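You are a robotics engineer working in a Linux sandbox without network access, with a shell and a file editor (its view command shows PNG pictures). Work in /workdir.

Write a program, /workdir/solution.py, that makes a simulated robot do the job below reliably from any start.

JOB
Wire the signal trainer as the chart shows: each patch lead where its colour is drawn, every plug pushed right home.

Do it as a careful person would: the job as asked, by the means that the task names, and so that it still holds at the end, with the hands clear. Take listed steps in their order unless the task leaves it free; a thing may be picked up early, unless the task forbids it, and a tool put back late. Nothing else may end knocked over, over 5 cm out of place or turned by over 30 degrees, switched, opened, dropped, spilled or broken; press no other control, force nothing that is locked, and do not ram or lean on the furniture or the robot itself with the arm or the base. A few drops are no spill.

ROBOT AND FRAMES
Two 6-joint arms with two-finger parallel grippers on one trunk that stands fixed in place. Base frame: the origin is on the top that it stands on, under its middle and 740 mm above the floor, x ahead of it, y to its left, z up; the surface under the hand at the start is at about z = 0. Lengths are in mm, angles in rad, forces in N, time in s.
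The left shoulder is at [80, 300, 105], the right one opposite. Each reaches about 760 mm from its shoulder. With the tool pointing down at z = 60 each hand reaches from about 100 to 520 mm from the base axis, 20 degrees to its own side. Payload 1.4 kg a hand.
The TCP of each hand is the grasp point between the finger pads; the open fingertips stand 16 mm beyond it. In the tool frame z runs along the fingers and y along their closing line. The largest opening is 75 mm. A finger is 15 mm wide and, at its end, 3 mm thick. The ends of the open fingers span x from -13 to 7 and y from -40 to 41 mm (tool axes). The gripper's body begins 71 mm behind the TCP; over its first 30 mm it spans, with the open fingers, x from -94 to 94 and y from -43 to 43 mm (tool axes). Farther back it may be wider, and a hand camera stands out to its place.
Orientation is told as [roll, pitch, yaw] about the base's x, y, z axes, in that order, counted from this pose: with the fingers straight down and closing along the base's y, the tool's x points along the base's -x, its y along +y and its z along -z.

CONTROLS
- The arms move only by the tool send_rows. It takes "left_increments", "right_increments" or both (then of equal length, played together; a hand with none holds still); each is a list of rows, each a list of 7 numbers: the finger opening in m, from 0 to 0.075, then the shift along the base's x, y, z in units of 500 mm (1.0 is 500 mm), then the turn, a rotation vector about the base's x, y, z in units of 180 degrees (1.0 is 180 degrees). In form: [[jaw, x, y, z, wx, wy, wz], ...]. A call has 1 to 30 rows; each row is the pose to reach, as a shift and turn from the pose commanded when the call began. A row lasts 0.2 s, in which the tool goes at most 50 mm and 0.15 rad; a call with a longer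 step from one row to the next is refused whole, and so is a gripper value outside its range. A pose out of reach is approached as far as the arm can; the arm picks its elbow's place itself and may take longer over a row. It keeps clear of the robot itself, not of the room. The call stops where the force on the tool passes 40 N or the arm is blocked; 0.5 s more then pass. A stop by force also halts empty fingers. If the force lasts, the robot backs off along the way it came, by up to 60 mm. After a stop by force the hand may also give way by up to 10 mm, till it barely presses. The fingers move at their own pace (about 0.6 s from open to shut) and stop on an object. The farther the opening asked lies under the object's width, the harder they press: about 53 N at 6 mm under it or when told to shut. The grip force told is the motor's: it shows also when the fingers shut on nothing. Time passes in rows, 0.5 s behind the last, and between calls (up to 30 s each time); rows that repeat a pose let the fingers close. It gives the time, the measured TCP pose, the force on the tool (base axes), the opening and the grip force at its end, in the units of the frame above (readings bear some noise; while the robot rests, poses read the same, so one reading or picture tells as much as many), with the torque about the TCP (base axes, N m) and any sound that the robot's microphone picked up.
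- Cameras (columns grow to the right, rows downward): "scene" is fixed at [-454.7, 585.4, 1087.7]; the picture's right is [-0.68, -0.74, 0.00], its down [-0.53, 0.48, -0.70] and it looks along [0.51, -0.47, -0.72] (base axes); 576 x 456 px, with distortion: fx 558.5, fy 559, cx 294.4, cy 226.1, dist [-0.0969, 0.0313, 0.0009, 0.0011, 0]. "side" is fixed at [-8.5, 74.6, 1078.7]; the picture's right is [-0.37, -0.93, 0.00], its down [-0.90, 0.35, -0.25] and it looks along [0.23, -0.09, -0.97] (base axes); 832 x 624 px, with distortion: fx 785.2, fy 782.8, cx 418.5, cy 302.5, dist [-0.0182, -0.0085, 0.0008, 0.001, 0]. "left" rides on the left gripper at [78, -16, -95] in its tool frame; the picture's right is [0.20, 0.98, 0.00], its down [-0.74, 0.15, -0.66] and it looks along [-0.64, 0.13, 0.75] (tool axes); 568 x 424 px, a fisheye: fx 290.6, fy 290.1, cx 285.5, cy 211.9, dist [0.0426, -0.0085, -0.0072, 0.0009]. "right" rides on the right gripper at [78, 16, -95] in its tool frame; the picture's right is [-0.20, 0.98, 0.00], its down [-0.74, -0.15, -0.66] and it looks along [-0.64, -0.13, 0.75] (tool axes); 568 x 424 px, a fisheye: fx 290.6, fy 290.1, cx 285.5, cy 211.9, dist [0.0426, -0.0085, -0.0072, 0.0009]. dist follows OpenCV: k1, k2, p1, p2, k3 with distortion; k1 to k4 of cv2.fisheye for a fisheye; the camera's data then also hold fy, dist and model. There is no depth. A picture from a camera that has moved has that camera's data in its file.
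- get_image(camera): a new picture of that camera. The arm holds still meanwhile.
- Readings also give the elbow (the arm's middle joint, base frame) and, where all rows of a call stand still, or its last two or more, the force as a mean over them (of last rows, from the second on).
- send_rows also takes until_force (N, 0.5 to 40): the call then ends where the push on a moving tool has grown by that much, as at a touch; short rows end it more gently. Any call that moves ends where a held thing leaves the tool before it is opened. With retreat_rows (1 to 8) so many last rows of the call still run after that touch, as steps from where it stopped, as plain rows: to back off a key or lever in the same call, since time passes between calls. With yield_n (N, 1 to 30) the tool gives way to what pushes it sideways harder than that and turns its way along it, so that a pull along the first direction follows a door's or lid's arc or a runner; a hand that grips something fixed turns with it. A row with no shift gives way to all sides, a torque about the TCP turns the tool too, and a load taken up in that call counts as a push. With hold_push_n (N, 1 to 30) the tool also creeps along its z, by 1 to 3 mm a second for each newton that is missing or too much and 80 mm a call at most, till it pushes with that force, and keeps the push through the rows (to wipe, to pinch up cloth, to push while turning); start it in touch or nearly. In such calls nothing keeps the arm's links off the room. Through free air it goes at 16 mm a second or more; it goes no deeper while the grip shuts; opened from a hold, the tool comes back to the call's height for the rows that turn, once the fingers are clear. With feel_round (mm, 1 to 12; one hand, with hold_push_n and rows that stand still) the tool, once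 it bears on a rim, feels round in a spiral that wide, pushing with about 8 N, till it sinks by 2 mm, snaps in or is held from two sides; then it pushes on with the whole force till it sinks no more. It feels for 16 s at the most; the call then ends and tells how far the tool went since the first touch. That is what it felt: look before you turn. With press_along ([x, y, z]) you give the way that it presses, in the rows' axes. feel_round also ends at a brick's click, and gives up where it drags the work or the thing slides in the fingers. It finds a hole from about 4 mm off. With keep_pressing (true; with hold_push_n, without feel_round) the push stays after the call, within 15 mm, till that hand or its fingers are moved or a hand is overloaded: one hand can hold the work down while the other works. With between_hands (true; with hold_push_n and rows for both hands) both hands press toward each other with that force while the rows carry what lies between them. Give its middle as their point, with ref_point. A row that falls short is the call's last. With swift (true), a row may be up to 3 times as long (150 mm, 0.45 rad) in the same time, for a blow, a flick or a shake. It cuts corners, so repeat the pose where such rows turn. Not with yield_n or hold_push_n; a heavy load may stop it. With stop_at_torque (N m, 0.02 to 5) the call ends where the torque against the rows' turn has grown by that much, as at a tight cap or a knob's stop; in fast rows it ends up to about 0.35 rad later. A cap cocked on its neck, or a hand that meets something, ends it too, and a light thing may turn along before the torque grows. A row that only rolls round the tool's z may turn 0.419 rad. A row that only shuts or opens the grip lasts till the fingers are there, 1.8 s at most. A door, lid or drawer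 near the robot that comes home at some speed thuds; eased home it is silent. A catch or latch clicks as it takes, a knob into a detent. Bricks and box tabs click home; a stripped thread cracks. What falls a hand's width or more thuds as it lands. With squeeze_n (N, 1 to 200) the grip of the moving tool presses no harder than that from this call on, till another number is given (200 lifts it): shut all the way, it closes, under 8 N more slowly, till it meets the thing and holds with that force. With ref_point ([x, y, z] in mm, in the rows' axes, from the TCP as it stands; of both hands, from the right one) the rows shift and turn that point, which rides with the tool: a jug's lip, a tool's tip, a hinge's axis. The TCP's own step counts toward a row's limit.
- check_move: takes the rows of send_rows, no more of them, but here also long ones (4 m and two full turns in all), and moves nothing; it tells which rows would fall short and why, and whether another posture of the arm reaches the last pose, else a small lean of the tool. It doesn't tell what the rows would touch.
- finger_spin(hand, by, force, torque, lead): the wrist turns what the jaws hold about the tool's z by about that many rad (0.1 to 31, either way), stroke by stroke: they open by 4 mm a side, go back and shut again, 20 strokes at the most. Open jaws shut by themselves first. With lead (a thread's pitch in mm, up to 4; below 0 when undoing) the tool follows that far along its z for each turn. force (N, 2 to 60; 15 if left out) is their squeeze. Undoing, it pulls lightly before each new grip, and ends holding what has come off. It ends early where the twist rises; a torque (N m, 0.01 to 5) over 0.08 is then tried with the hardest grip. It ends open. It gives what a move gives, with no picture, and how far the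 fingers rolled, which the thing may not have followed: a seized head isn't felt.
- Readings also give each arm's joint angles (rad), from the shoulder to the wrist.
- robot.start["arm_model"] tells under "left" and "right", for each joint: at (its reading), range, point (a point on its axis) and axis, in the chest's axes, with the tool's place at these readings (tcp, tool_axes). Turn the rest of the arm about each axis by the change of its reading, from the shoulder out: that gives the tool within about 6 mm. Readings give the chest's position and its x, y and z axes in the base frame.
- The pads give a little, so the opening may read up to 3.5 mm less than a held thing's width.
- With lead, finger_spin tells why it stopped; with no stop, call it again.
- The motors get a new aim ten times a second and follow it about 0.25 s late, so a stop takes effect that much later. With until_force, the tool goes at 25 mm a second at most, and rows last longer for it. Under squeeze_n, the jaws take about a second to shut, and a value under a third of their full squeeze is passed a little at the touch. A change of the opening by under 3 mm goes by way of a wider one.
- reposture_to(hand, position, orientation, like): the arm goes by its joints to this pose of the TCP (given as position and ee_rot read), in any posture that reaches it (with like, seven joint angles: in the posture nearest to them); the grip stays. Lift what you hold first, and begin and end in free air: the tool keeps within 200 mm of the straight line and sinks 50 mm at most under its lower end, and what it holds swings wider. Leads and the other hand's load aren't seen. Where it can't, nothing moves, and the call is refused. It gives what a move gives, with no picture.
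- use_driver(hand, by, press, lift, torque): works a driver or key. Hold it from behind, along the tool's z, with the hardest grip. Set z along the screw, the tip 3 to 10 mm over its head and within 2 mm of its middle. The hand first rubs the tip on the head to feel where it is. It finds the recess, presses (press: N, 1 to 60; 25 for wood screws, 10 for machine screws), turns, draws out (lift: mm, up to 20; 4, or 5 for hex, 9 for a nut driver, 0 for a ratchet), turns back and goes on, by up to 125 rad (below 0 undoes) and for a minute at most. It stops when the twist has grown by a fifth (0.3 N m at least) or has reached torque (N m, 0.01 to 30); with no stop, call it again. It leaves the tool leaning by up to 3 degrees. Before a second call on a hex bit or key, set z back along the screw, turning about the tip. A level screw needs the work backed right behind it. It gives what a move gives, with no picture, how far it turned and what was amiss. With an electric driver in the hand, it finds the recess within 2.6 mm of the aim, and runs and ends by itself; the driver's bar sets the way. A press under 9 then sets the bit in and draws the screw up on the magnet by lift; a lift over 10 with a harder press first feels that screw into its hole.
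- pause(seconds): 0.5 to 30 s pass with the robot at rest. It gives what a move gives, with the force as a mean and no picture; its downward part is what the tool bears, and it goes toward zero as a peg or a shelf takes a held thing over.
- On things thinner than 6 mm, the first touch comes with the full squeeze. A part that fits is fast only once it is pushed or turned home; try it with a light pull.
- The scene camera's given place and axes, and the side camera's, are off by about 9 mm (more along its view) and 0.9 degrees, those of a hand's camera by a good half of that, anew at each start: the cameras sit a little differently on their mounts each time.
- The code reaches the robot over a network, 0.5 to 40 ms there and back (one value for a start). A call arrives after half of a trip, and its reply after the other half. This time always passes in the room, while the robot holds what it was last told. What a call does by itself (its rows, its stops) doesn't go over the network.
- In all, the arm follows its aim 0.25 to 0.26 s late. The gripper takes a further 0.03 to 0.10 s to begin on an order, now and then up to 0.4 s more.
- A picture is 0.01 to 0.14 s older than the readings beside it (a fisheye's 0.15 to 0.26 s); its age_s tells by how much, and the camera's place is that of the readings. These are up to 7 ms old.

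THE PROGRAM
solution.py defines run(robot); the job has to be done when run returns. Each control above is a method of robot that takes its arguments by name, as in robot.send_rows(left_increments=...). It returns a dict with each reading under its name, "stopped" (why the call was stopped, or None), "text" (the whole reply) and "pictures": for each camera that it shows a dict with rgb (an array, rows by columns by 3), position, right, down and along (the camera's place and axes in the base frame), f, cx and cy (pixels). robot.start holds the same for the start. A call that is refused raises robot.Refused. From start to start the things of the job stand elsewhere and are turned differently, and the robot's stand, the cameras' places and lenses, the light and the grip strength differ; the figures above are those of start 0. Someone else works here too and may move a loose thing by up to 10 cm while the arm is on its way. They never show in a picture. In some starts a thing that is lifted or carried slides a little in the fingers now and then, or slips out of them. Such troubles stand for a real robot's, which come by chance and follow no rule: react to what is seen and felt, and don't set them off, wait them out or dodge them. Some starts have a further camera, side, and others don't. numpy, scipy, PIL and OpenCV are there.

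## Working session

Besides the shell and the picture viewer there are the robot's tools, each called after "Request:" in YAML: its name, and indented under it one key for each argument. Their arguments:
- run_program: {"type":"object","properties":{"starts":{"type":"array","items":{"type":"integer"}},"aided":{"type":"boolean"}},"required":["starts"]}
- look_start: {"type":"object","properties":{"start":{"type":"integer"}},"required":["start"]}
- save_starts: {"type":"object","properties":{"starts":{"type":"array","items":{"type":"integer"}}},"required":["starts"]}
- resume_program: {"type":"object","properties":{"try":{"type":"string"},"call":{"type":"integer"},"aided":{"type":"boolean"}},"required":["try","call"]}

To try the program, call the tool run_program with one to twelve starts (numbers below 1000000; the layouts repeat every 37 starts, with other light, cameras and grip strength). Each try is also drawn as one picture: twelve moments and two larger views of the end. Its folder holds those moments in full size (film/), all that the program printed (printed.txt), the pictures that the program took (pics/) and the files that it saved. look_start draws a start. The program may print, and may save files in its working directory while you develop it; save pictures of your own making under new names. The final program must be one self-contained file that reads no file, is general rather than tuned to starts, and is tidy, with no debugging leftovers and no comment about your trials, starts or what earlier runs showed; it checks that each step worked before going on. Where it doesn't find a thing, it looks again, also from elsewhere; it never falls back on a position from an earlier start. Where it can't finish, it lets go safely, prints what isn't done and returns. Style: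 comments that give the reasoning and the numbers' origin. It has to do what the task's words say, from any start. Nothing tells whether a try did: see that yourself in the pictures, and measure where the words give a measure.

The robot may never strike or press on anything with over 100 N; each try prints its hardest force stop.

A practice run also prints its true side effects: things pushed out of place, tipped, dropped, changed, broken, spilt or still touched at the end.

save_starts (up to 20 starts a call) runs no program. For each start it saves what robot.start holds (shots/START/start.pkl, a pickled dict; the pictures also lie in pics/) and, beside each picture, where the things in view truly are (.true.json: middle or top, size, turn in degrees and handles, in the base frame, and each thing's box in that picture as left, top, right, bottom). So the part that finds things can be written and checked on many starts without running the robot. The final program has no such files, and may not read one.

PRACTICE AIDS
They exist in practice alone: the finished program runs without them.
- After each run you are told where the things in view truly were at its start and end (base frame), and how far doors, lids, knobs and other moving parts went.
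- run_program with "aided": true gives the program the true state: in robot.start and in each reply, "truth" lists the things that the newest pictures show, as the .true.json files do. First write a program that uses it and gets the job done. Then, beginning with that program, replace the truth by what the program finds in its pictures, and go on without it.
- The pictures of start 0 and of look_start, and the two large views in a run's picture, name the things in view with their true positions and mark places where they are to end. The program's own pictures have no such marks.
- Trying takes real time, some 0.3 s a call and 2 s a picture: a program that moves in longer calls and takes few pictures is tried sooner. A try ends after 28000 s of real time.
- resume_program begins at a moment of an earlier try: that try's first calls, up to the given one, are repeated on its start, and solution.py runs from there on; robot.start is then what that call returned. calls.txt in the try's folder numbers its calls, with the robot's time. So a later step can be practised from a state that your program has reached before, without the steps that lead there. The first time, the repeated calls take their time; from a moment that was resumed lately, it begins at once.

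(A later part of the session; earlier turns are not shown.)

```bash
cd /workdir && sed -n 1,410p src/h_job.py
```

```text
# ---------------------------------------------------------------- the job

Sighting = collections.namedtuple('Sighting', 'quality pose sure floor clutter')
Plan = collections.namedtuple('Plan', 'cost arm plug grasp tether socket slant')


def upright(grip, slack=0.):
    """Whether a plug is held so that its pin shows and the hand can set it upright over the panel."""
    return 6 * DEG - slack < grip[3] < 36 * DEG + slack


def holding(arm):
    """Whether the fingers hold a plug's body: 12 mm across its sides, 16 across its corners."""
    return 9.5 < arm.width < 16.8


class Job(Workplace):

    def __init__(self, robot):
        super().__init__(robot)
        self.seen = {}                  # colour: poses in which its loose plugs were last seen
        self.hints = {}                 # colour: where to search first
        self.tried = collections.defaultdict(list)      # colour: where a plug was taken in vain
        self.failures = collections.Counter()           # colour: setbacks since its last plug went in
        self.tangled = set()            # colours whose second plug is better laid out anew
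        self.proud = None               # sockets whose plugs were not right home when last examined
        self.colour = self.taken = None                 # the lead in work, and how its plug was taken

    def bare(self, colour):
        return [socket for socket in self.wiring[colour] if socket not in self.bench.seated]

    def filled(self, colour):
        return [socket for socket in self.wiring[colour] if socket in self.bench.seated]

    def takers(self, colour):
        """The arms that can fill any socket that a lead still needs."""
        return [arm for arm in self.workers
                if all(self.bench.slant_for(arm, socket) for socket in self.bare(colour))] or self.workers

    # ------------------------------------------------------------ finding a plug

    def in_reach_of_lead(self, colour, points):
        """Whether a loose plug can lie at these points, given where the lead's other end is."""
        filled = self.filled(colour)
        middle, reach = (SOCKETS[filled[0]], Tether.LENGTH) if filled else (MIDDLE, 480)
        return norm(self.bench.local(points) - middle) < reach

    def plugs_in(self, view, colour, earlier=None):
        """The loose plugs of a colour in this view, the plainest first.

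        A plug that is not plainly flat is only placed for sure with an earlier view from elsewhere.
        """
        bench, (x, y), starts = self.bench, np.round(view.t[:2]), []
        sights = [(v, colour_layers(v, colour) * np.dstack([v.sight] + [v.sight * 0 + 1] * 3)) for v in (view, earlier) if v]
        for floor in (0., TOP):
            spots = grid(x - 330, x + 330, y - 330, y + 330, 1., floor + 6)
            filled = smooth(sample(sights[0][1], view.project(spots))[..., 0], 3)
            middles = spots[::3, ::3][(filled[::3, ::3] > .6) & (smooth(filled, 15)[::3, ::3] < .7)]
            middles = middles[(bench.floor(middles) == floor) & self.in_reach_of_lead(colour, middles)]
            middles = middles[bench.shown(view.t, middles)]
            starts += [(start, floor) for start in (plug_candidates(*sights[0], middles) if len(middles) else ())]
        found, clutter = [], Clutter(bench, [v for v, _ in sights])
        for start, floor in starts:
            pose, quality = fit_plug(sights[:1], start, floor, .05)
            sure = quality > .76 and floor == 0
            if not sure:
                pose, quality = max([(pose, quality), fit_plug(sights[:1], pose, floor, .7)], key=lambda fit: fit[1])
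            if not sure and earlier and quality > .35:
                # It may hang higher up on the same line of sight.
                ray = view.t - pose[:3]
                both = max((fit_plug(sights, pose + np.r_[lift * ray / ray[2], 0, 0, 0], floor, 1.) for lift in (0, 8, 20)),
                           key=lambda fit: fit[1])
                if both[1] > max(.5 if floor else .4, .7 * quality):
                    (pose, quality), sure = both, True
            # On the panel, seated plugs, cables and print can pass for a lying plug in any one view.
            if floor == 0 or (bench.shown(view.t, pose[None, :3])[0] and (sure or not earlier)
                              and quality > (.68 if colour == 'white' else .52)):
                found.append(Sighting(quality, pose, sure, floor, clutter))
        found.sort(key=lambda plug: .3 * (plug.floor > 0 and not plug.sure) - plug.quality - .1 * plug.sure)
        found = [plug for i, plug in enumerate(found) if all(norm(plug.pose[:3] - o.pose[:3]) > 11.5 for o in found[:i])]
        DBG.plugs(self, view, colour, found)  #DBG
        # Plugs fit by 0.5 to 0.9; cables, print and shadows stay under 0.45.
        return [plug for plug in found if plug.quality > (.42 if plug.sure else .48)]

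    def outlooks(self, spots):
        """Postures all over the bench, as (arm, motor angles, price, how well each spot shows)."""
        bench = self.bench
        targets = bench.world(grid(-250, 71, -300, 301, 80.).reshape(-1, 3))
        for arm in self.workers:
            lens = arm.mount.at(*arm.camera())
            lens.arm, lens.width = arm, SHUT
            sight = cv2.erode(open_sight(lens), np.ones((41, 41)), borderValue=0)
            for target in targets[[norm(spots - target).min() < 70 for target in targets]]:
                q, cost = bench.viewpoints(arm, target, (210, 260), 135, tilts=(-30, -15, 0, 15))
                for i in np.argsort(cost + 2 * bench.random.random(len(q)))[:3]:
                    if cost[i] < np.inf:
                        p, R = arm.place(q[i])
                        eye = p + R @ lens.t
                        shows = sample(sight, lens.project((spots - p) @ R)) * ramp(norm(spots - eye), 380, 260)
                        shows[shows > 0] *= bench.shown(eye, spots[shows > 0])
                        yield arm, q[i], cost[i], shows

    def search(self, colour):
        """Yields the plugs seen in one view after another, each showing the most that has not been seen yet."""
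        bench = self.bench
        spots = bench.world(grid(-400, 260, -420, 421, 16.).reshape(-1, 3))
        spots[:, 2] = bench.floor(spots) + 6
        spots = spots[self.in_reach_of_lead(colour, spots) & (bench.clearance(spots) > 3)]
        # Likely places are where the plug was last known to be, and near the trainer.
        unseen = ((.15 + ramp(norm(spots - self.hints.get(colour, bench.t)), 200, 0))
                  * (1 + 2 * ramp(box_distance(bench.local(spots), *CASE), 120, 0)))
        outlooks = list(self.outlooks(spots))
        for _ in range(min(12, len(outlooks))):
            arm, q, _, shows = outlooks.pop(np.argmax([
                shows @ unseen / (1 + .15 * cost + .1 * norm(q - arm.q) + .3 * (arm is not self.active))
                for arm, q, cost, shows in outlooks]))
            arm.jaw = SHUT
            with contextlib.suppress(Setback):
                self.travel(arm, q, 135, hold=2)
                view = self.look(arm)
                unseen *= 1 - .85 * shows
                yield self.plugs_in(view, colour)

    def jinx(self, colour, plug):
        """A surcharge for each time that taking a plug from there came to nothing."""
        return sum(3.5 for at in self.tried[colour] if norm(at - plug.pose[:3]) < 28)

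    def plan(self, colour, loyalty):
        """The cheapest way to take one of the plugs seen, turn it and bring it over a socket, or None.

        A change of arms is priced at `loyalty`.
        """
        bench, plugs, plans = self.bench, self.seen[colour], []
        # The nearer free socket comes first, so that the lead's other end is not dragged along.
        socket, other = sorted(self.wiring[colour], key=lambda i: (
            i in bench.seated, norm(bench.world(SOCKETS[i]) - plugs[0].pose[:3])))
        fixed = other in bench.seated
        for arm in self.workers:
            for slant in filter(None, [bench.slant_for(arm, socket)]):
                for plug in [plug for plug in plugs[:2] if plug.floor <= plugs[0].floor]:
                    at = plug.pose[:3]
                    anchor = bench.world(SOCKETS[other]) + 45 * UP if fixed else at - 120 * heading(plug.pose[3])
                    # Of two plugs, the one on the socket's side leaves the other uncovered.
                    covers = max(unit(o.pose[:3] - at) @ unit(bench.world(SOCKETS[socket]) - at) for o in plugs)
                    extra = (1.5 * ramp(covers, 0, .4) + loyalty * (arm is not self.active)
                             + 12 * ramp(plug.quality, .7, .4) + self.jinx(colour, plug))
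                    grasps = sorted((grasp for opening in OPENINGS for grasp in bench.grasps(arm, plug, opening)),
                                    key=lambda grasp: grasp.cost)
                    for way in (1, -1):
                        for grasp in [grasp for grasp in grasps if grasp.grip[3] * way > 0][:1]:
                            if plans and grasp.cost + extra > min(plan.cost for plan in plans):
                                continue
                            tether = Tether(arm, arm.solve(grasp.p, grasp.R), way, anchor, fixed)
                            for pivot, _, p, R, _ in bench.pivots(arm, grasp.grip, slant, at, tether)[:1]:
                                insertion = bench.insertions(arm, socket, [slant], tether.after(arm.solve(p, R)))[0][0]
                                plans.append(Plan(extra + grasp.cost + pivot + insertion, arm, plug, grasp, tether, socket, slant))
        DBG.say('plans', *['%s %s %.1f/%.1f' % (p.arm.hand, 'MP'[int(p.grasp.grip[3] > 0)], p.grasp.cost, p.cost) for p in plans])  #DBG
        return min(plans, key=lambda plan: plan.cost, default=None)

    def approach(self, colour):
        """Finds a loose plug and looks at it from close by till its pose is sure.

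        Returns the plug and the plan for it, if there is one.
        """
        views, search = [], filter(None, self.search(colour))
        for attempt in range(9):
            if not self.seen.get(colour):
                self.seen[colour], views = next(search, None), []
            if not self.seen[colour]:
                raise Lost('no loose %s plug was found' % colour)
            plan = self.plan(colour, 3. if views else .4)
            plug = plan.plug if plan else self.seen[colour][0]
            at = plug.pose[:3]
            arm = plan.arm if plan else min(self.workers, key=lambda arm: norm(at - arm.kin.base))
            views = [view for view in views if view.arm is arm and norm(view.t - at) < 260]
            if views and (plug.sure or len(views) > 2) or attempt > 7:
                self.hints[colour] = at
                return plug, plan
            arm.jaw = OPENINGS[0]
            view = self.look_at(arm, at, (150, 170, 200), plug.floor + 45, unlike=views,
                                near=plan and arm.solve(plan.grasp.p, plan.grasp.R))
            self.seen[colour] = self.plugs_in(view, colour, views[-1] if views else None) if view else []
            views += [view] if view else []

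    # ------------------------------------------------------------ taking and turning it

    def hover(self, arm, plug, grasp):
        """Brings the open fingers over a plug and looks once more.

        Returns the grasp, moved with the plug, or None if the plug is not there any more.
        """
        bench, (_, p, R, _, arm.jaw) = self.bench, grasp
        # The way down passes the trainer's edge, so it keeps aside if that is near.
        aside = np.vstack([0 * UP, 7 * heading(np.arange(8) * np.pi / 4)])
        room = bench.room(arm, arm.solve(p + aside[:, None] + np.array([[30], [50]]) * UP, R), arm.jaw, plug.floor)
        self.travel(arm, arm.solve(p + 30 * UP + aside[np.argmax(np.minimum(room.min(1), 9) - norm(aside) / 20)], R), hold=2)
        view = self.look(arm)
        layers = colour_layers(view, self.colour)
        if not bench.shown(view.t, plug.pose[None, :3])[0]:
            return grasp

        def outline(x, blur):
            poses = plug.pose + x @ np.eye(6)[[0, 1, 3]]
            return plug_fit(view, layers, poses[:, :3], plug_axes(poses), blur,
                            lambda points: sample(view.sight, view.project(points)))

        def fit(doubt):
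            def score(x, blur):
                support, length = outline(x, blur)
                return support - .2 * length - ((x / doubt) ** 2).sum(1)
            x = optimise(score, np.zeros(3), doubt)
            return np.divide(*np.add(outline(x[None], 1.5), [[0], [10]]))[0], x
        # The hand may have brushed the cable on its way; a plug that has moved far must show plainly.
        quality, x = fit(np.array([3, 3, .15]))
        if quality < .7 * plug.quality:
            quality, x = max((quality, x), fit(np.array([8, 8, .25])), key=lambda found: found[0])
        DBG.say('over it', x * [1, 1, 1 / DEG], 'q %.2f of %.2f' % (quality, plug.quality))  #DBG
        DBG.box(view, plug.pose + x @ np.eye(6)[[0, 1, 3]], 'over')  #DBG
        if quality < np.interp(norm(x[:2]), [6, 9], [.5, .75]) * plug.quality or norm(x[:2]) > 16 or abs(x[2]) > 25 * DEG:
            return None
        at, swing = plug.pose[:3], turn(2, x[2])
        moved = grasp._replace(p=at + vec(x[0], x[1], 0) + swing @ (p - at), R=swing @ R)
        q = arm.solve(moved.p, moved.R)
        return moved if arm.kin.margin(q) > .02 and bench.room(arm, q, arm.jaw, plug.floor) > -2 else grasp

    def lower(self, arm, plug, grasp):
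        """Lowers the open fingers about a plug, till their tips are on the floor if it lies there."""
        _, p, R, _, opening = grasp
        touch = p + (tip_drop(R, opening) - tip_drop(R, 12)) * UP
        arm.follow(np.vstack([arm.straight(touch + 17 * UP, R), arm.solve(touch + 7 * UP, R)]), step=7)
        DBG.say('down', arm.pose[0] - touch, arm.force)  #DBG
        for beyond in np.array([8, 8, 14]) * (p[2] - tip_drop(R, 12) < plug.floor + 4):
            if arm.force[2] > 9:        # going down freely, friction shows as 2 to 4 N
                break
            arm.glide(touch - beyond * UP, R, step=7)
            DBG.say('down', arm.pose[0] - touch, arm.force)  #DBG
            if (arm.pose[0] - touch)[2] < 3:
                break
        if (arm.pose[0] - touch)[2] > 5.5:
            raise Setback('the fingers came down on something')

    def relocate(self, colour, plug):
        """Takes a hemmed-in plug as it can be had and lays it down in the open."""
        bench, at, options = self.bench, plug.pose[:3], []
        filled, takers = self.filled(colour), self.takers(colour)
        anchor = bench.world(SOCKETS[filled[0]]) if filled else at - 120 * heading(plug.pose[3])
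        for arm in self.workers:
            grasp = bench.any_grasp(arm, plug)
            for price, *way in bench.clearings(arm, plug, grasp, anchor, takers)[:1] if grasp.cost < np.inf else ():
                options.append((2 * grasp.cost + price + 2 * (arm is not self.active), arm, grasp, *way))
        if not options:
            raise Lost('the %s plug lies where the hands cannot get at it' % colour)
        price, arm, grasp, p, R, laid = min(options, key=lambda option: option[0])
        DBG.say('== MOVE', colour, arm.hand, 'cost', grasp.cost, price, 'at', bench.local(at), 'to', bench.local(laid.pose[:3]), 'open', grasp.opening, 'along', (grasp.p + grasp.R @ PAD - at) @ plug_axes(plug.pose)[:, 0])  #DBG
        self.seen[colour] = [plug._replace(sure=False)]
        grasp = self.hover(arm, plug, grasp) or self.failures[colour] % 2 and grasp
        if not grasp:
            return
        self.lower(arm, plug, grasp)
        arm.play([arm.q], touching=True, hold=0)
        arm.grip(0., squeeze_n=25)
        arm.glide(grasp.p + 20 * UP, grasp.R, step=10)
        DBG.say('got', arm.width, arm.squeeze)  #DBG
        if arm.width < 1.5 and arm.squeeze < 10:        # the cable right behind the plug reads as no width, but will do
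            raise Setback('the fingers missed the plug')
        self.travel(arm, arm.solve(p + 18 * UP, R), 45)
        arm.glide(p + 2 * UP, R, step=7)
        self.let_go(arm)
        self.seen[colour] = [laid]

    def close_lightly(self, arm):
        """Shuts the fingers with 4 N, while the shoulder takes the load off their tips."""
        ease, eased = np.array([0, -.5, 0, 0, 0, 0]) * PLAY, 0
        arm.send([arm.q + ease], touching=True)
        arm.grip(14.5, squeeze_n=200)   # too narrow for the plug to stand on its edge
        for _ in range(8):
            arm.grip(0., squeeze_n=4)
            if arm.squeeze > 9 and arm.width > 9:   # a grip can be made harder but not lighter
                arm.grip(14.8, squeeze_n=200)
            elif arm.width > 12.5 and eased < 3:    # the fingertips still rub on the table
                arm.send([arm.q + arm.lag + ease], touching=True)
                eased += 1
            else:
                break

    def rolled(self, arm, plug, grasp):
        """Yields a grasp, then the same with the hand rolled by 22 degrees to either side, as far as there is room."""
        yield grasp
        axis, across = heading(plug.pose[3]), heading(plug.pose[3] + np.pi / 2)
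        present = np.arctan(grasp.R[2, 1] / (grasp.R[:, 1] @ across))
        for roll in np.array([22, -22]) * DEG * (1 if np.sin(4 * plug.pose[5]) >= 0 else -1):
            R = exp_rot((roll - present) * axis) @ grasp.R
            p = grasp.p + (grasp.R - R) @ PAD * [1, 1, 0] + (tip_drop(R, 12) - tip_drop(grasp.R, 12)) * UP
            q = arm.solve(p, R)
            if abs(roll - present) > 8 * DEG and arm.kin.margin(q) > .02 and self.bench.room(arm, q, 22, plug.floor) > -2:
                arm.grip(22., squeeze_n=200)
                yield grasp._replace(p=p, R=R, opening=22.)

    def take(self, arm, plug, grasp):
        """Grips a lying plug so lightly that it can still be turned between the pads.

        Its cable may hold it rolled; gripped by two edges it would slip out later.
        """
        self.seen[self.colour] = [other._replace(sure=False) for other in self.seen[self.colour] if other is not plug]
        for grasp in self.rolled(arm, plug, grasp):
            self.lower(arm, plug, grasp)
            self.close_lightly(arm)
            DBG.say('gripped', arm.pose[0] - grasp.p, arm.width, arm.squeeze)  #DBG
            if arm.width < 13.2:
                break
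        if not 9.5 < arm.width < 13.2:
            raise Setback('the plug was not gripped by its sides')
        arm.held, self.taken = grasp.grip, grasp
        arm.glide(grasp.p + 30 * UP, grasp.R, hold=2)
        if arm.squeeze > 10 or not holding(arm):
            raise Setback('the plug was not gripped by its body')
        DBG.grip(self, arm)  #DBG

    def pivot(self, arm, goal):
        """Pushes the pin against a wall of the trainer while the hand swings over it.

        Returns whether the hand went as it should with the pin on the wall.
        """
        way = np.sign(goal - arm.held[3])       # the plug ends about 4 degrees short of the hand's swing
        for _, push, p, R, grips in self.bench.pivots(arm, arm.held, goal + way * 3 * DEG, arm.pose[0], arm.tether)[:1]:
            before = p[0] - 12 * push
            self.travel(arm, arm.solve(before, R[0]), 75)
            if abs(arm.pose[0][2] - before[2]) > 2.5:
                arm.glide(before, R[0], step=5)
            q, tips, lag, leads = arm.solve(p, R), held_tip(grips), arm.lag, []
            for change in np.diff(q, axis=0, prepend=[arm.q]):
                lag = np.where(abs(change) > .003, PLAY * np.sign(change), lag)
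                leads.append(lag)
            # The plug turns at 1 to 7 N. The push starts low and grows by what the hand is left
            # behind, at 4 mm a newton in the soft wrist.
            force = 1.
            for stage in [(0, 1, 2), (3, 4), (5, 6), (7,)] + [(8,)] * 7:
                arm.play([arm.pushing(p[i], R[i], force * push, tips[i]) + leads[i] for i in stage], step=6, touching=True)
                i = stage[-1]
                short = p[i] + R[i] @ PAD - arm.pose[0] - arm.pose[1] @ PAD
                DBG.say('pivot', i, force, 'short', short @ push, short[2], arm.width, arm.squeeze)  #DBG
                if arm.stopped or i == 8 and short @ push < 2 or force > 9:
                    break
                force = max(force + min(2., .2 * short @ push), 0.)
            if short @ push > 18:
                raise Setback('the hand was held back from the wall')
            # Turned toward the camera, it also slides about 5 mm deeper in between the fingers.
            slide = 4.2 * max(goal - arm.held[3], 0)
            arm.held = turned(arm.held, [goal - way * np.clip(short @ push, -6, 15) / 40])[0] - [0, 0, slide, 0]
            self.stand_back(arm, push)
            DBG.say('pivoted at', self.bench.local(p[-1]), 'wound, spare', np.array(arm.tether.along(arm.q[None]))[1:, 0] / [DEG, 1])  #DBG
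            return abs(short @ push) < 5
        raise Setback('no wall is in reach to turn the plug against')

    def stand_back(self, arm, push):
        """Leaves the wall and, if there is room, tips the hand till the plug shows against the table."""
        p, R = arm.pose
        back, tilt = combos([20., 45.], np.array([0, 15, 30]) * DEG)
        p, R = p - back[:, None] * push + 12 * UP, R @ turn(1, tilt)
        behind = p + 110 * unit(apply(R, held_tip(arm.held) - arm.mount.t))
        cost = (self.bench.cost(arm, arm.solve(p, R)[:, None], 12, tether=arm.tether) + tilt + back / 100
                + 2 * ramp(self.bench.clearance(behind), 20, -10))
        best = cost.argmin()
        arm.play([arm.q, *arm.straight(p[best], R[best])], step=15, hold=2)

    def inspect(self, arm, doubt, distance_doubt=2., trust=10.):
        """Looks at the held plug and corrects its grip, which may be `doubt` off.

        One picture tells little about the tip's distance from the camera, so this has its own
        doubt. A quite different slant has to fit better by `trust` mm of outline. Returns the view,
        and how many mm of the plug's outline showed: about 45, or less if it is black or white.
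        """
        if not holding(arm):
            raise Setback('the plug slipped from the fingers')
        view, before = self.look(arm), arm.held
        lens, layers = view.at(*arm.camera()), colour_layers(view, self.colour)

        def fit(guess, doubt, distance_doubt):
            def score(x, blur):
                support, length = plug_fit(lens, layers, *held_plug(x), blur, lambda at: past_fingers(lens.t, at, 12))
                farther = norm(held_tip(x) - lens.t) - norm(held_tip(guess) - lens.t)
                return (support - .2 * length - 2 * (((x - guess) / doubt) ** 2).sum(-1)
                        - 2 * (farther / distance_doubt) ** 2)
            grip = optimise(score, guess, 1.3 * doubt, size=300)
            return score(grip[None], 1.5)[0], grip
        near = fit(before, doubt, distance_doubt)
        far = max((fit(guess, np.array([3.5, .7, 3.5, 8 * DEG]), 4.) for guess in turned(before, np.arange(-60, 101, 20) * DEG)),
                  key=lambda fit: fit[0])
        score, grip = far if far[0] > max(near[0] + trust, 10) else near
        arm.held = grip if score > 5 else before
        DBG.held(self, arm, view, self.colour, before, lens, (near[0], far[0], far[1][3] / DEG))  #DBG
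        return view, score

    # ------------------------------------------------------------ plugging it in

    def place_view(self, view):
        """A view in the trainer's frame, placed by the panel's print; None if cables hide that."""
        return self.print.register(view.within(self.bench.t, self.bench.R))

    def sight_socket(self, view, socket):
        """Where the socket's mouth lies in the arm's own coordinates, and which way is truly up."""
        placed, expected = self.place_view(view), self.bench.world(SOCKETS[socket])
        if placed is None:              # the calibration alone is good to 2 mm
            DBG.say('no print')  #DBG
            return expected, UP
        mouth = view.t + view.R @ placed.R.T @ (SOCKETS[socket] - placed.t)
        self.shaken |= norm(mouth - expected) > 6
        DBG.sight(self, view, placed, socket, mouth)  #DBG
```

```bash
cd /workdir && sed -n 411,820p src/h_job.py
```

```text
        return mouth, view.R @ placed.R.T @ UP

    def depth(self, arm, mouth):
        """How far the pin's tip is under the socket's mouth."""
        p, R = arm.pose
        return (mouth - p - R @ held_tip(arm.held))[2]

    def bear(self, arm, pose, rise, force):
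        """Aims the hand `rise` mm higher than it is, on the upright through a pose, with an upward force on top."""
        goal, R = np.r_[pose[0][:2], arm.pose[0][2] + rise], pose[1]
        lead = PLAY * np.clip((arm.solve(goal + 5 * np.sign(rise) * UP, R) - arm.solve(goal, R)) / .003, -1, 1)
        arm.play([arm.pushing(goal, R, force * UP, held_tip(arm.held)) + lead], step=5, touching=True)

    def press(self, arm, mouth, forces):
        """Pushes the plug straight down where it stands, with one force after another till it has snapped."""
        pose = arm.pose
        for force in forces:
            snapped = 'snap' in arm.sounds
            self.bear(arm, pose, -2, -force)
            DBG.say('press', force, arm.pose[0] + arm.pose[1] @ held_tip(arm.held) - mouth, arm.force, arm.sounds)  #DBG
            if snapped:
                break
        return self.depth(arm, mouth)

    def peck(self, arm, aim, R, height):
        """Lowers the pin's tip onto a point, and on till it bears with about 7 N; returns its depth."""
        tip = held_tip(arm.held)
        arm.glide(aim + height * UP - R @ tip, R, step=5)
        change = arm.align(tip, aim)
        start = arm.q + arm.lag - PLAY * [0, 0, 0, 1, 1, 0]
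        end, lever = start.copy(), abs(arm.kin.jacobian(arm.q, tip)[2, 1])
        end[1] = arm.q[1] + change[1] + PLAY[1] + 7 * lever / STIFFNESS[1] + .005 / lever
        arm.send(np.linspace(start, end, 9), touching=True)
        DBG.say('peck', norm(change[3:5]) * 190, arm.pose[0] + arm.pose[1] @ tip - aim, arm.force)  #DBG
        return self.depth(arm, aim)

    def caught(self, arm):
        """Whether the pin is in a hole: then the hand cannot be swayed even when it has been raised a little."""
        self.bear(arm, arm.pose, 5, 0)
        (p, R), tip, places = arm.pose, held_tip(arm.held), []
        for force in (2.5, -2.5, 0):
            arm.play([arm.pushing(p, R, force * unit(R[:, 1] * [1, 1, 0]), tip)], touching=True)
            places.append(arm.pose[0] + arm.pose[1] @ tip)
        DBG.say('sway', norm(places[0] - places[1]))  #DBG
        return norm(places[0] - places[1]) < 8

    def push_home(self, arm, mouth):
        """Pushes until the plug snaps home; returns whether its pin is in the socket at all.

        If it jams, it is gripped anew, as the socket has it. If it still resists, a cable is under
        its shoulder, and more force would only hide that.
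        """
        for attempt in range(2):
            depth = self.press(arm, mouth, (12, 14, 16, 18, 20))
            arm.play([arm.q], touching=True)
            if 'snap' in arm.sounds:
                return True
            DBG.stuck(self, arm, mouth)  #DBG
            # The arm gives 4 mm at this force; the socket's springs begin 11 mm down.
            inside = depth > 11 and (attempt or self.caught(arm))
            if depth > 25 or depth > 17 and not inside:
                self.withdraw(arm, mouth)
                raise Setback('the plug gave way in the fingers')
            if attempt or not inside or 'snap' in arm.sounds:
                return inside
            arm.grip(17.)
            arm.grip(0.)

    def rises(self, placed, sockets):
        """{socket: how far its plug stands proud}, for those of {socket: colour} that a view shows well."""
        layers = {colour: colour_layers(placed, colour) for colour in HUES}
        seats = {i: seat_of(seat_fit(placed, layers, i, colour), self.bench.twists.get(i, 0.)) for i, colour in sockets.items()}
        DBG.say('rises', *['%d:%.1f/%d' % (i, rise, plain * 100) for i, (plain, _, rise) in seats.items() if plain > .1])  #DBG
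        return {i: rise for i, (plain, _, rise) in seats.items() if plain > .25}

    def stands_proud(self, arm, socket):
        """Opens the fingers and looks at the plug: it also snaps with a cable under its shoulder."""
        DBG.home(self, arm, self.colour, socket)  #DBG
        self.bench.twists[socket] = bearing(arm.pose[1][:, 1]) - self.bench.yaw
        arm.grip(24., squeeze_n=200)
        placed = self.place_view(self.look(arm))
        # More than a cable's thickness is no rise, but a loop of the same colour before the plug.
        return bool(placed) and PROUD < self.rises(placed, {socket: self.colour}).get(socket, 0) < 3.9

    def withdraw(self, arm, mouth):
        """Pulls the pin out, no higher than it must; the socket's springs hold it from 11 mm down.

        Returns whether it came.
        """
        pose, force = arm.pose, 6. * (self.depth(arm, mouth) > 11)
        for _ in range(10):
            depth = self.depth(arm, mouth)
            if depth < -1.5:
                return True
            self.bear(arm, pose, 3 if depth > 11 else depth + 4, force)
            DBG.say('pull', force, self.depth(arm, mouth), arm.force)  #DBG
            force = 0. if self.depth(arm, mouth) < min(depth - 3, 11) else min(force + 4, 28)
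        return False

    def stir(self, arm, mouth, R, reach):
        """Sweeps a cable off a socket, in four strokes outward with the pin's tip just over the panel.

        An arch that the plug's shoulder has carried down slips off and springs up beside it.
        """
        bench, tip, height = self.bench, R @ held_tip(arm.held), 3.5
        DBG.say('== STIR', reach)  #DBG
        for way in heading(bench.random.uniform(0, 2 * np.pi) + np.array([0, 2, 1, 3]) * np.pi / 2):
            spots = mouth + np.linspace(5, reach, 8)[:, None] * way
            free = ((bench.room(arm, arm.solve(spots - tip, R), 12, TOP, arm.held) > -2)
                    & (box_distance(bench.local(spots) * [1, 1, .5], *CASE) < -5))
            far = spots[max(np.cumprod(free).sum() - 1, 0)]
            arm.follow(arm.solve(np.array([spots[0], far, far, spots[0]]) + height * UP - tip, R), step=9, touching=True)
            height = np.clip(height + .7 * (3.5 + self.depth(arm, mouth)), -1, 8)
            DBG.say('stroke', far - mouth, 'end', arm.pose[0] + arm.pose[1] @ held_tip(arm.held) - mouth, arm.force)  #DBG

    def leave_in(self, arm, socket):
        DBG.say('== SEATED', self.colour, socket)  #DBG
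        self.bench.seated[socket] = self.colour
        self.let_go(arm)

    def seat(self, arm, socket, side, stirs=0):
        """From just over a socket: finds it with the pin's tip, pushes the plug home and lets go."""
        distance_doubt, misses, doubts = 2., 0, 0
        while misses < 9 and stirs < 6:
            view, outline = self.inspect(arm, np.array([2, .6, 2, 4 * DEG]), distance_doubt, 30. if misses < 2 else 20.)
            if not upright(arm.held, 6 * DEG) or outline < 4 and self.colour not in GREYS:
                raise Setback('the plug turned in the fingers')
            mouth, up = self.sight_socket(view, socket)
            R = exp_rot(np.cross(UP, up)) @ tool_axes(side, -arm.held[3])
            arm.sounds = ''
            # The mouth takes the pin from 1.5 mm off. After two misses, the tip tries all round it.
            touch = self.peck(arm, mouth + 2.2 * (misses > 1) * heading(2.4 * misses), R, 6 if stirs else 9)
            # On the panel the tip sinks by no more than 1.5 mm under the firmer push.
            inside = self.press(arm, mouth, [10]) > min(touch + 2.5, 8) and self.push_home(arm, mouth)
            if 'snap' in arm.sounds:
                if not self.stands_proud(arm, socket) or doubts == 2:
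                    return self.leave_in(arm, socket)
                DBG.say('== PROUD', self.colour, socket)  #DBG
                arm.grip(0.)
                inside, doubts = True, doubts + 1
            elif not inside:
                misses += 1
                if touch > -7:
                    # The tip stood on the panel, and that tells how far from the camera it is.
                    ray, distance_doubt = unit(held_tip(arm.held) - arm.camera()[0]), .2
                    arm.held = arm.held + np.r_[ray * np.clip(touch - 1, -5, 7) / (R @ ray)[2], 0]
            if not self.withdraw(arm, mouth) and inside:
                return self.leave_in(arm, socket)       # the last examination will judge it
            if inside or touch < -7 or misses % 3 == 0:
                self.stir(arm, mouth, R, (20, 30, 40)[stirs % 3])
                distance_doubt, stirs = 2., stirs + 1
            # Once a cable has been in the way, the plug stays low, where it cannot get over it again.
            arm.glide(mouth + (7 if stirs else 20) * UP - R @ held_tip(arm.held), R, hold=2)
        raise Setback('the plug did not go into socket %s' % LABELS[socket])

    def insert(self, arm, socket):
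        """Carries the upright plug to a socket and seats it."""
        bench = self.bench
        for _, side, _ in bench.insertions(arm, socket, arm.held[3:], arm.tether, middle=arm.held[:3])[:1]:
            R = tool_axes(side, -arm.held[3])
            p = bench.world(SOCKETS[socket]) + 20 * UP - R @ held_tip(arm.held)
            self.travel(arm, arm.solve(p, R), 140, hold=2)
            DBG.say('hover', bench.local(arm.pose[0]) - bench.local(p), 'side', (side - bench.yaw) / DEG, 'wound, spare', arm.tether and np.array(arm.tether.along(arm.q[None]))[1:, 0] / [DEG, 1])  #DBG
            if norm(arm.pose[0] - p) > 16:
                raise Setback('the cable holds the hand back')
            return self.seat(arm, socket, side)
        raise Setback('the hand cannot hold the plug over socket %s' % LABELS[socket])

    def let_go(self, arm):
        arm.held = arm.tether = self.taken = None
        arm.grip(24., squeeze_n=200)
        arm.glide(arm.pose[0] + np.clip(135 - arm.pose[0][2], 0, 45) * UP, step=12)

    def connect(self, colour):
        """Puts one loose plug of a lead into one of its sockets."""
        moves = doubts = 0
        while True:
            plug, plan = self.approach(colour)
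            if plan and plan.grasp.cost + self.jinx(colour, plug) < (7, 10, 15, 99)[moves]:
                DBG.say('== PLAN', colour, plan.socket, plan.arm.hand, 'cost', plan.grasp.cost, plan.cost, 'slant', plan.grasp.grip[3] / DEG, 'at', self.bench.local(plug.pose[:3]), 'open', plan.grasp.opening, 'roll', plan.grasp.R[2, 1] / DEG)  #DBG
                # If a plug does not show well from right above twice over, the fingers will tell.
                grasp = self.hover(plan.arm, plug, plan.grasp) or doubts and plan.grasp
                if grasp:
                    break
                doubts += 1
            elif moves < 3:
                self.relocate(colour, plug)
                moves += 1
            else:
                raise Lost('the %s plug lies where the hands cannot take it' % colour)
        arm = plan.arm
        self.tried[colour].append(plug.pose[:3])
        self.take(arm, plug, grasp)
        arm.tether = plan.tether
        for _ in range(3):
            smooth_swing = self.pivot(arm, plan.slant)
            plain = self.inspect(arm, np.array([3, .7, 3, 7 * DEG]), trust=10. * smooth_swing)[1] > 15
            if (upright(arm.held) and (plain or smooth_swing)
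                    and self.bench.insertions(arm, plan.socket, arm.held[3:], middle=arm.held[:3])):
                break
        else:
            raise Setback('the plug did not turn upright')
        arm.grip(0., squeeze_n=200)
        self.insert(arm, plan.socket)
        self.failures[colour], self.tried[colour] = 0, []
        self.tangled.discard(colour)

    # ------------------------------------------------------------ checking and mending

    def examine(self, sockets):
        """Looks at {socket: colour} from several sides and notes which have their plug.

        Returns those whose plugs stand proud.
        """
        bench, views = self.bench, []
        shown, rises, aimed = collections.defaultdict(list), collections.defaultdict(list), collections.Counter()

        def doubtful(i):
            sure = len(rises[i]) > 2 or len(rises[i]) == 2 and max(rises[i]) <= PROUD
            return aimed[i] < 3 and not (sure and max(shown[i], default=0) > .6)
        while any(map(doubtful, sockets)):
            socket = min(filter(doubtful, sockets), key=lambda i: len(rises[i]) + aimed[i])
            aimed[socket] += 1
            target = bench.world(SOCKETS[socket])
            arm = min(self.workers, key=lambda arm: norm(target - arm.kin.base) + 150 * (arm is not self.active))
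            arm.jaw = SHUT
            view = self.look_at(arm, target, (220, 250), 155, unlike=views, tilts=(-35, -25, -15))
            views += [view] if view else []
            placed = view and self.place_view(view)
            if placed:
                for i, rise in self.rises(placed, sockets).items():
                    rises[i].append(rise)
                for i, colour in sockets.items():
                    if sample(placed.sight, placed.project(SOCKETS[i] + np.outer([0, 26], UP))).all():
                        shown[i].append(standing(placed, colour_layers(placed, colour), i))
        DBG.say('== EXAMINED', len(views), {i: (np.round(np.array(shown[i]) * 10).astype(int).tolist(), np.array(rises[i]).tolist()) for i in sockets})  #DBG
        for i, colour in sockets.items():
            if max(shown[i], default=0) > .7:
                bench.seated[i] = colour
            elif len(shown[i]) > 2 and max(shown[i]) < .45:
                bench.seated.pop(i, None)
        return [i for i in sockets if i in bench.seated and len(rises[i]) > 1
                and sorted(rises[i])[(len(rises[i]) - 1) // 2] > PROUD]

    def unplug(self, socket):
        """Grips a seated plug by its sides and pulls it just out; returns arm, camera side, mouth and axes."""
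        bench = self.bench
        sides = bench.yaw + bench.twists.get(socket, 0.) + np.arange(4) * np.pi / 2
        colour = bench.seated.pop(socket)
        try:
            ways = [(cost + 2 * (arm is not self.active), arm, side, slant) for arm in self.workers for cost, side, slant
                    in bench.insertions(arm, socket, np.arange(12, 31, 3) * DEG, sides=sides, opening=24)[:1]]
            if not ways:
                raise Setback('the plug in socket %s cannot be gripped' % LABELS[socket])
            _, arm, side, slant = min(ways, key=lambda way: way[0])
            body, grip = (COLLAR_HEIGHT + HALF_BODY[0]) * UP, PAD + GRIP_BACK * vec(np.sin(slant), 0, np.cos(slant))
            R, arm.jaw = tool_axes(side, -slant), 24.
            self.travel(arm, arm.solve(bench.world(SOCKETS[socket]) + body + 40 * UP - R @ grip, R), hold=2)
            mouth, up = self.sight_socket(self.look(arm), socket)
            R = exp_rot(np.cross(UP, up)) @ R
            p = mouth + body - R @ grip
            for _ in range(3):
                arm.glide(p, R, step=7)
                DBG.say('about it', arm.pose[0] - p, arm.force)  #DBG
                if norm(arm.pose[0] - p) < 3.5 or arm.force[2] > 9:
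                    break
            if norm(arm.pose[0] - p) > 7:
                raise Setback('the fingers did not get about the plug')
            arm.grip(0., squeeze_n=200)
            if not holding(arm):
                raise Setback('the fingers missed the plug')
            p, axes = arm.pose
            arm.held = np.r_[(mouth + body - p) @ axes * [1, 0, 1], slant]
            if not self.withdraw(arm, mouth):
                raise Setback('the plug does not come out')
        except Setback:
            bench.seated[socket], arm.held = colour, None
            raise
        return arm, side, mouth, R

    def reseat(self, socket):
        """Frees the cable that is pinched under a plug."""
        DBG.say('== RESEAT', socket)  #DBG
        arm, side, mouth, R = self.unplug(socket)
        self.stir(arm, mouth, R, 26)
        arm.glide(mouth + 7 * UP - R @ held_tip(arm.held), R, hold=2)
        self.seat(arm, socket, side, stirs=1)

    def open_spot(self, arm):
        """A place for the free end of the lead in work, clear in all recent views."""
        clutters = [Clutter(self.bench, [view]) for view in self.recent]
        return self.bench.open_spot(arm, (self.filled(self.colour) + self.bare(self.colour))[0],
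                                    lambda points: np.max([clutter(points) for clutter in clutters], 0),
                                    self.takers(self.colour))

    def rehang(self, colour):
        """Pulls out a lead's only seated plug, lifts the whole lead, lays its free end down in the
        open and seats the plug again."""
        DBG.say('== REHANG', colour)  #DBG
        bench = self.bench
        self.tangled.discard(colour)
        self.examine({socket: colour for socket in self.wiring[colour]})
        if len(self.filled(colour)) != 1:
            return
        socket, spot = self.filled(colour)[0], self.open_spot(self.active or self.workers[-1])
        arm, _, mouth, _ = self.unplug(socket)
        self.seen[colour], self.hints[colour], self.tried[colour] = [], spot, []
        # With its plugs the lead hangs down 390 mm; it has to clear the arches of the others.
        self.travel(arm, bench.over(arm, mouth, (500, 470, 440), arm.q), 140)
        DBG.outside(self)  #DBG
        for place, heights in ((spot, (500, 470, 440)), (spot, (330, 300)), ((spot + mouth) / 2, (230, 200))):
            if self.advance(arm, [bench.over(arm, place, heights, arm.q)]):
                raise Setback('the lead is caught')
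            DBG.say('hang', bench.local(place), bench.local(arm.pose[0]), arm.q * 100)  #DBG
            DBG.outside(self)  #DBG
        self.insert(arm, socket)

    def recover(self):
        """After a setback: lays a held plug down and lets go. Where it was taken is best, as the way
        back unwinds its cable."""
        arm = self.active
        if arm is None:
            return
        arm.play([arm.q], touching=True, hold=0)
        for taken in (self.taken, None) if arm.held is not None and holding(arm) else ():
            with contextlib.suppress(Setback):
                p, R = (taken.p, taken.R) if taken else arm.place(self.bench.over(arm, self.open_spot(arm), (45, 60), arm.q))
                self.travel(arm, arm.solve(p + UP * max(8, 8 - (p + R @ held_tip(arm.held))[2]), R))
                break
        if arm.held is not None:
            self.hints[self.colour] = arm.pose[0] * [1, 1, 0]
        self.let_go(arm)

    # ------------------------------------------------------------ the whole job

    def attempt(self, colour, step, subject):
        """Runs one step of the work on a lead. After a setback, the hands are left free for the next."""
        DBG.check(self, colour)  #DBG
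        self.colour, self.bench.restless = colour, 1.5 * min(self.failures[colour], 2)
        try:
            if self.shaken:
                self.locate_trainer()
            return step(subject)
        # A refused call, an empty choice or a degenerate fit is a setback like any other.
        except (Setback, self.robot.Refused, LookupError, ValueError) as setback:
            DBG.setback(self, setback)  #DBG
            self.failures[colour] += 1
            if isinstance(setback, Lost) or self.failures[colour] % 4 == 3:
                self.tangled.add(colour)
            self.shaken = True
            self.recover()

    def in_time(self):
        return max(arm.reply['time'] for arm in self.arms) < 7000

    def wire(self, views):
        for colour in self.wiring:
            for view in views:
                self.seen[colour] = [plug for plug in self.plugs_in(view, colour) if plug.floor == 0]
                if self.seen[colour]:
                    break
        self.connect_all()

    def connect_all(self):
        """Works until an examination finds every plug home; a stubborn lead is put off till the next round."""
        # Leads between the middle sockets go first, before other cables lie across these. The black
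        # and the white one are the hardest to see on the panel and go last.
        order = sorted(self.wiring, key=lambda colour: (
            GREYS.index(colour) if colour in GREYS else -1,
            abs(SOCKETS[list(self.wiring[colour]), 1]).sum()))
        sockets = {socket: colour for colour in order for socket in self.wiring[colour]}
        reseated = collections.Counter()
        for patience in range(5, 60, 4):
            for colour in order:
                while self.bare(colour) and self.failures[colour] < patience and self.in_time():
                    tangled = colour in self.tangled and self.filled(colour)
                    self.attempt(colour, self.rehang if tangled else self.connect, colour)
            if len(self.bench.seated) == len(sockets):
                self.proud = self.attempt(order[0], self.examine, sockets)
                mend = [socket for socket in self.proud or () if reseated[socket] < 4]
                if self.proud is not None and not mend and len(self.bench.seated) == len(sockets):
                    return
                for socket in mend if self.in_time() else ():
                    reseated[socket] += 1
                    self.attempt(sockets[socket], self.reseat, socket)

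    def finish(self):
        """Takes the hands clear and tells what is left undone."""
        DBG.say('== DONE', len(self.bench.seated), 't', DBG.robot.t)  #DBG
        with contextlib.suppress(Setback):
            if self.active:
                self.park(self.active)
        undone = ['the %s plug is not in %s' % (colour, LABELS[i]) for colour in self.wiring for i in self.bare(colour)]
        undone += ['the plug in %s may not be right home' % LABELS[i] for i in self.proud or ()]
        undone += ['the %s hand is not clear' % arm.hand for arm in self.arms if arm is self.active]
        print('Not done: ' + '; '.join(undone or ['no lead is plugged in']) if undone or not self.wiring
              else 'All leads are plugged in as the chart shows.')


def run(robot):
    robot = DBG.begin(robot)  #DBG
    job = Job(robot)
    try:
        job.wire(job.prepare())
    except (Setback, robot.Refused) as setback:
        print('Stopped:', setback)
    job.finish()
```

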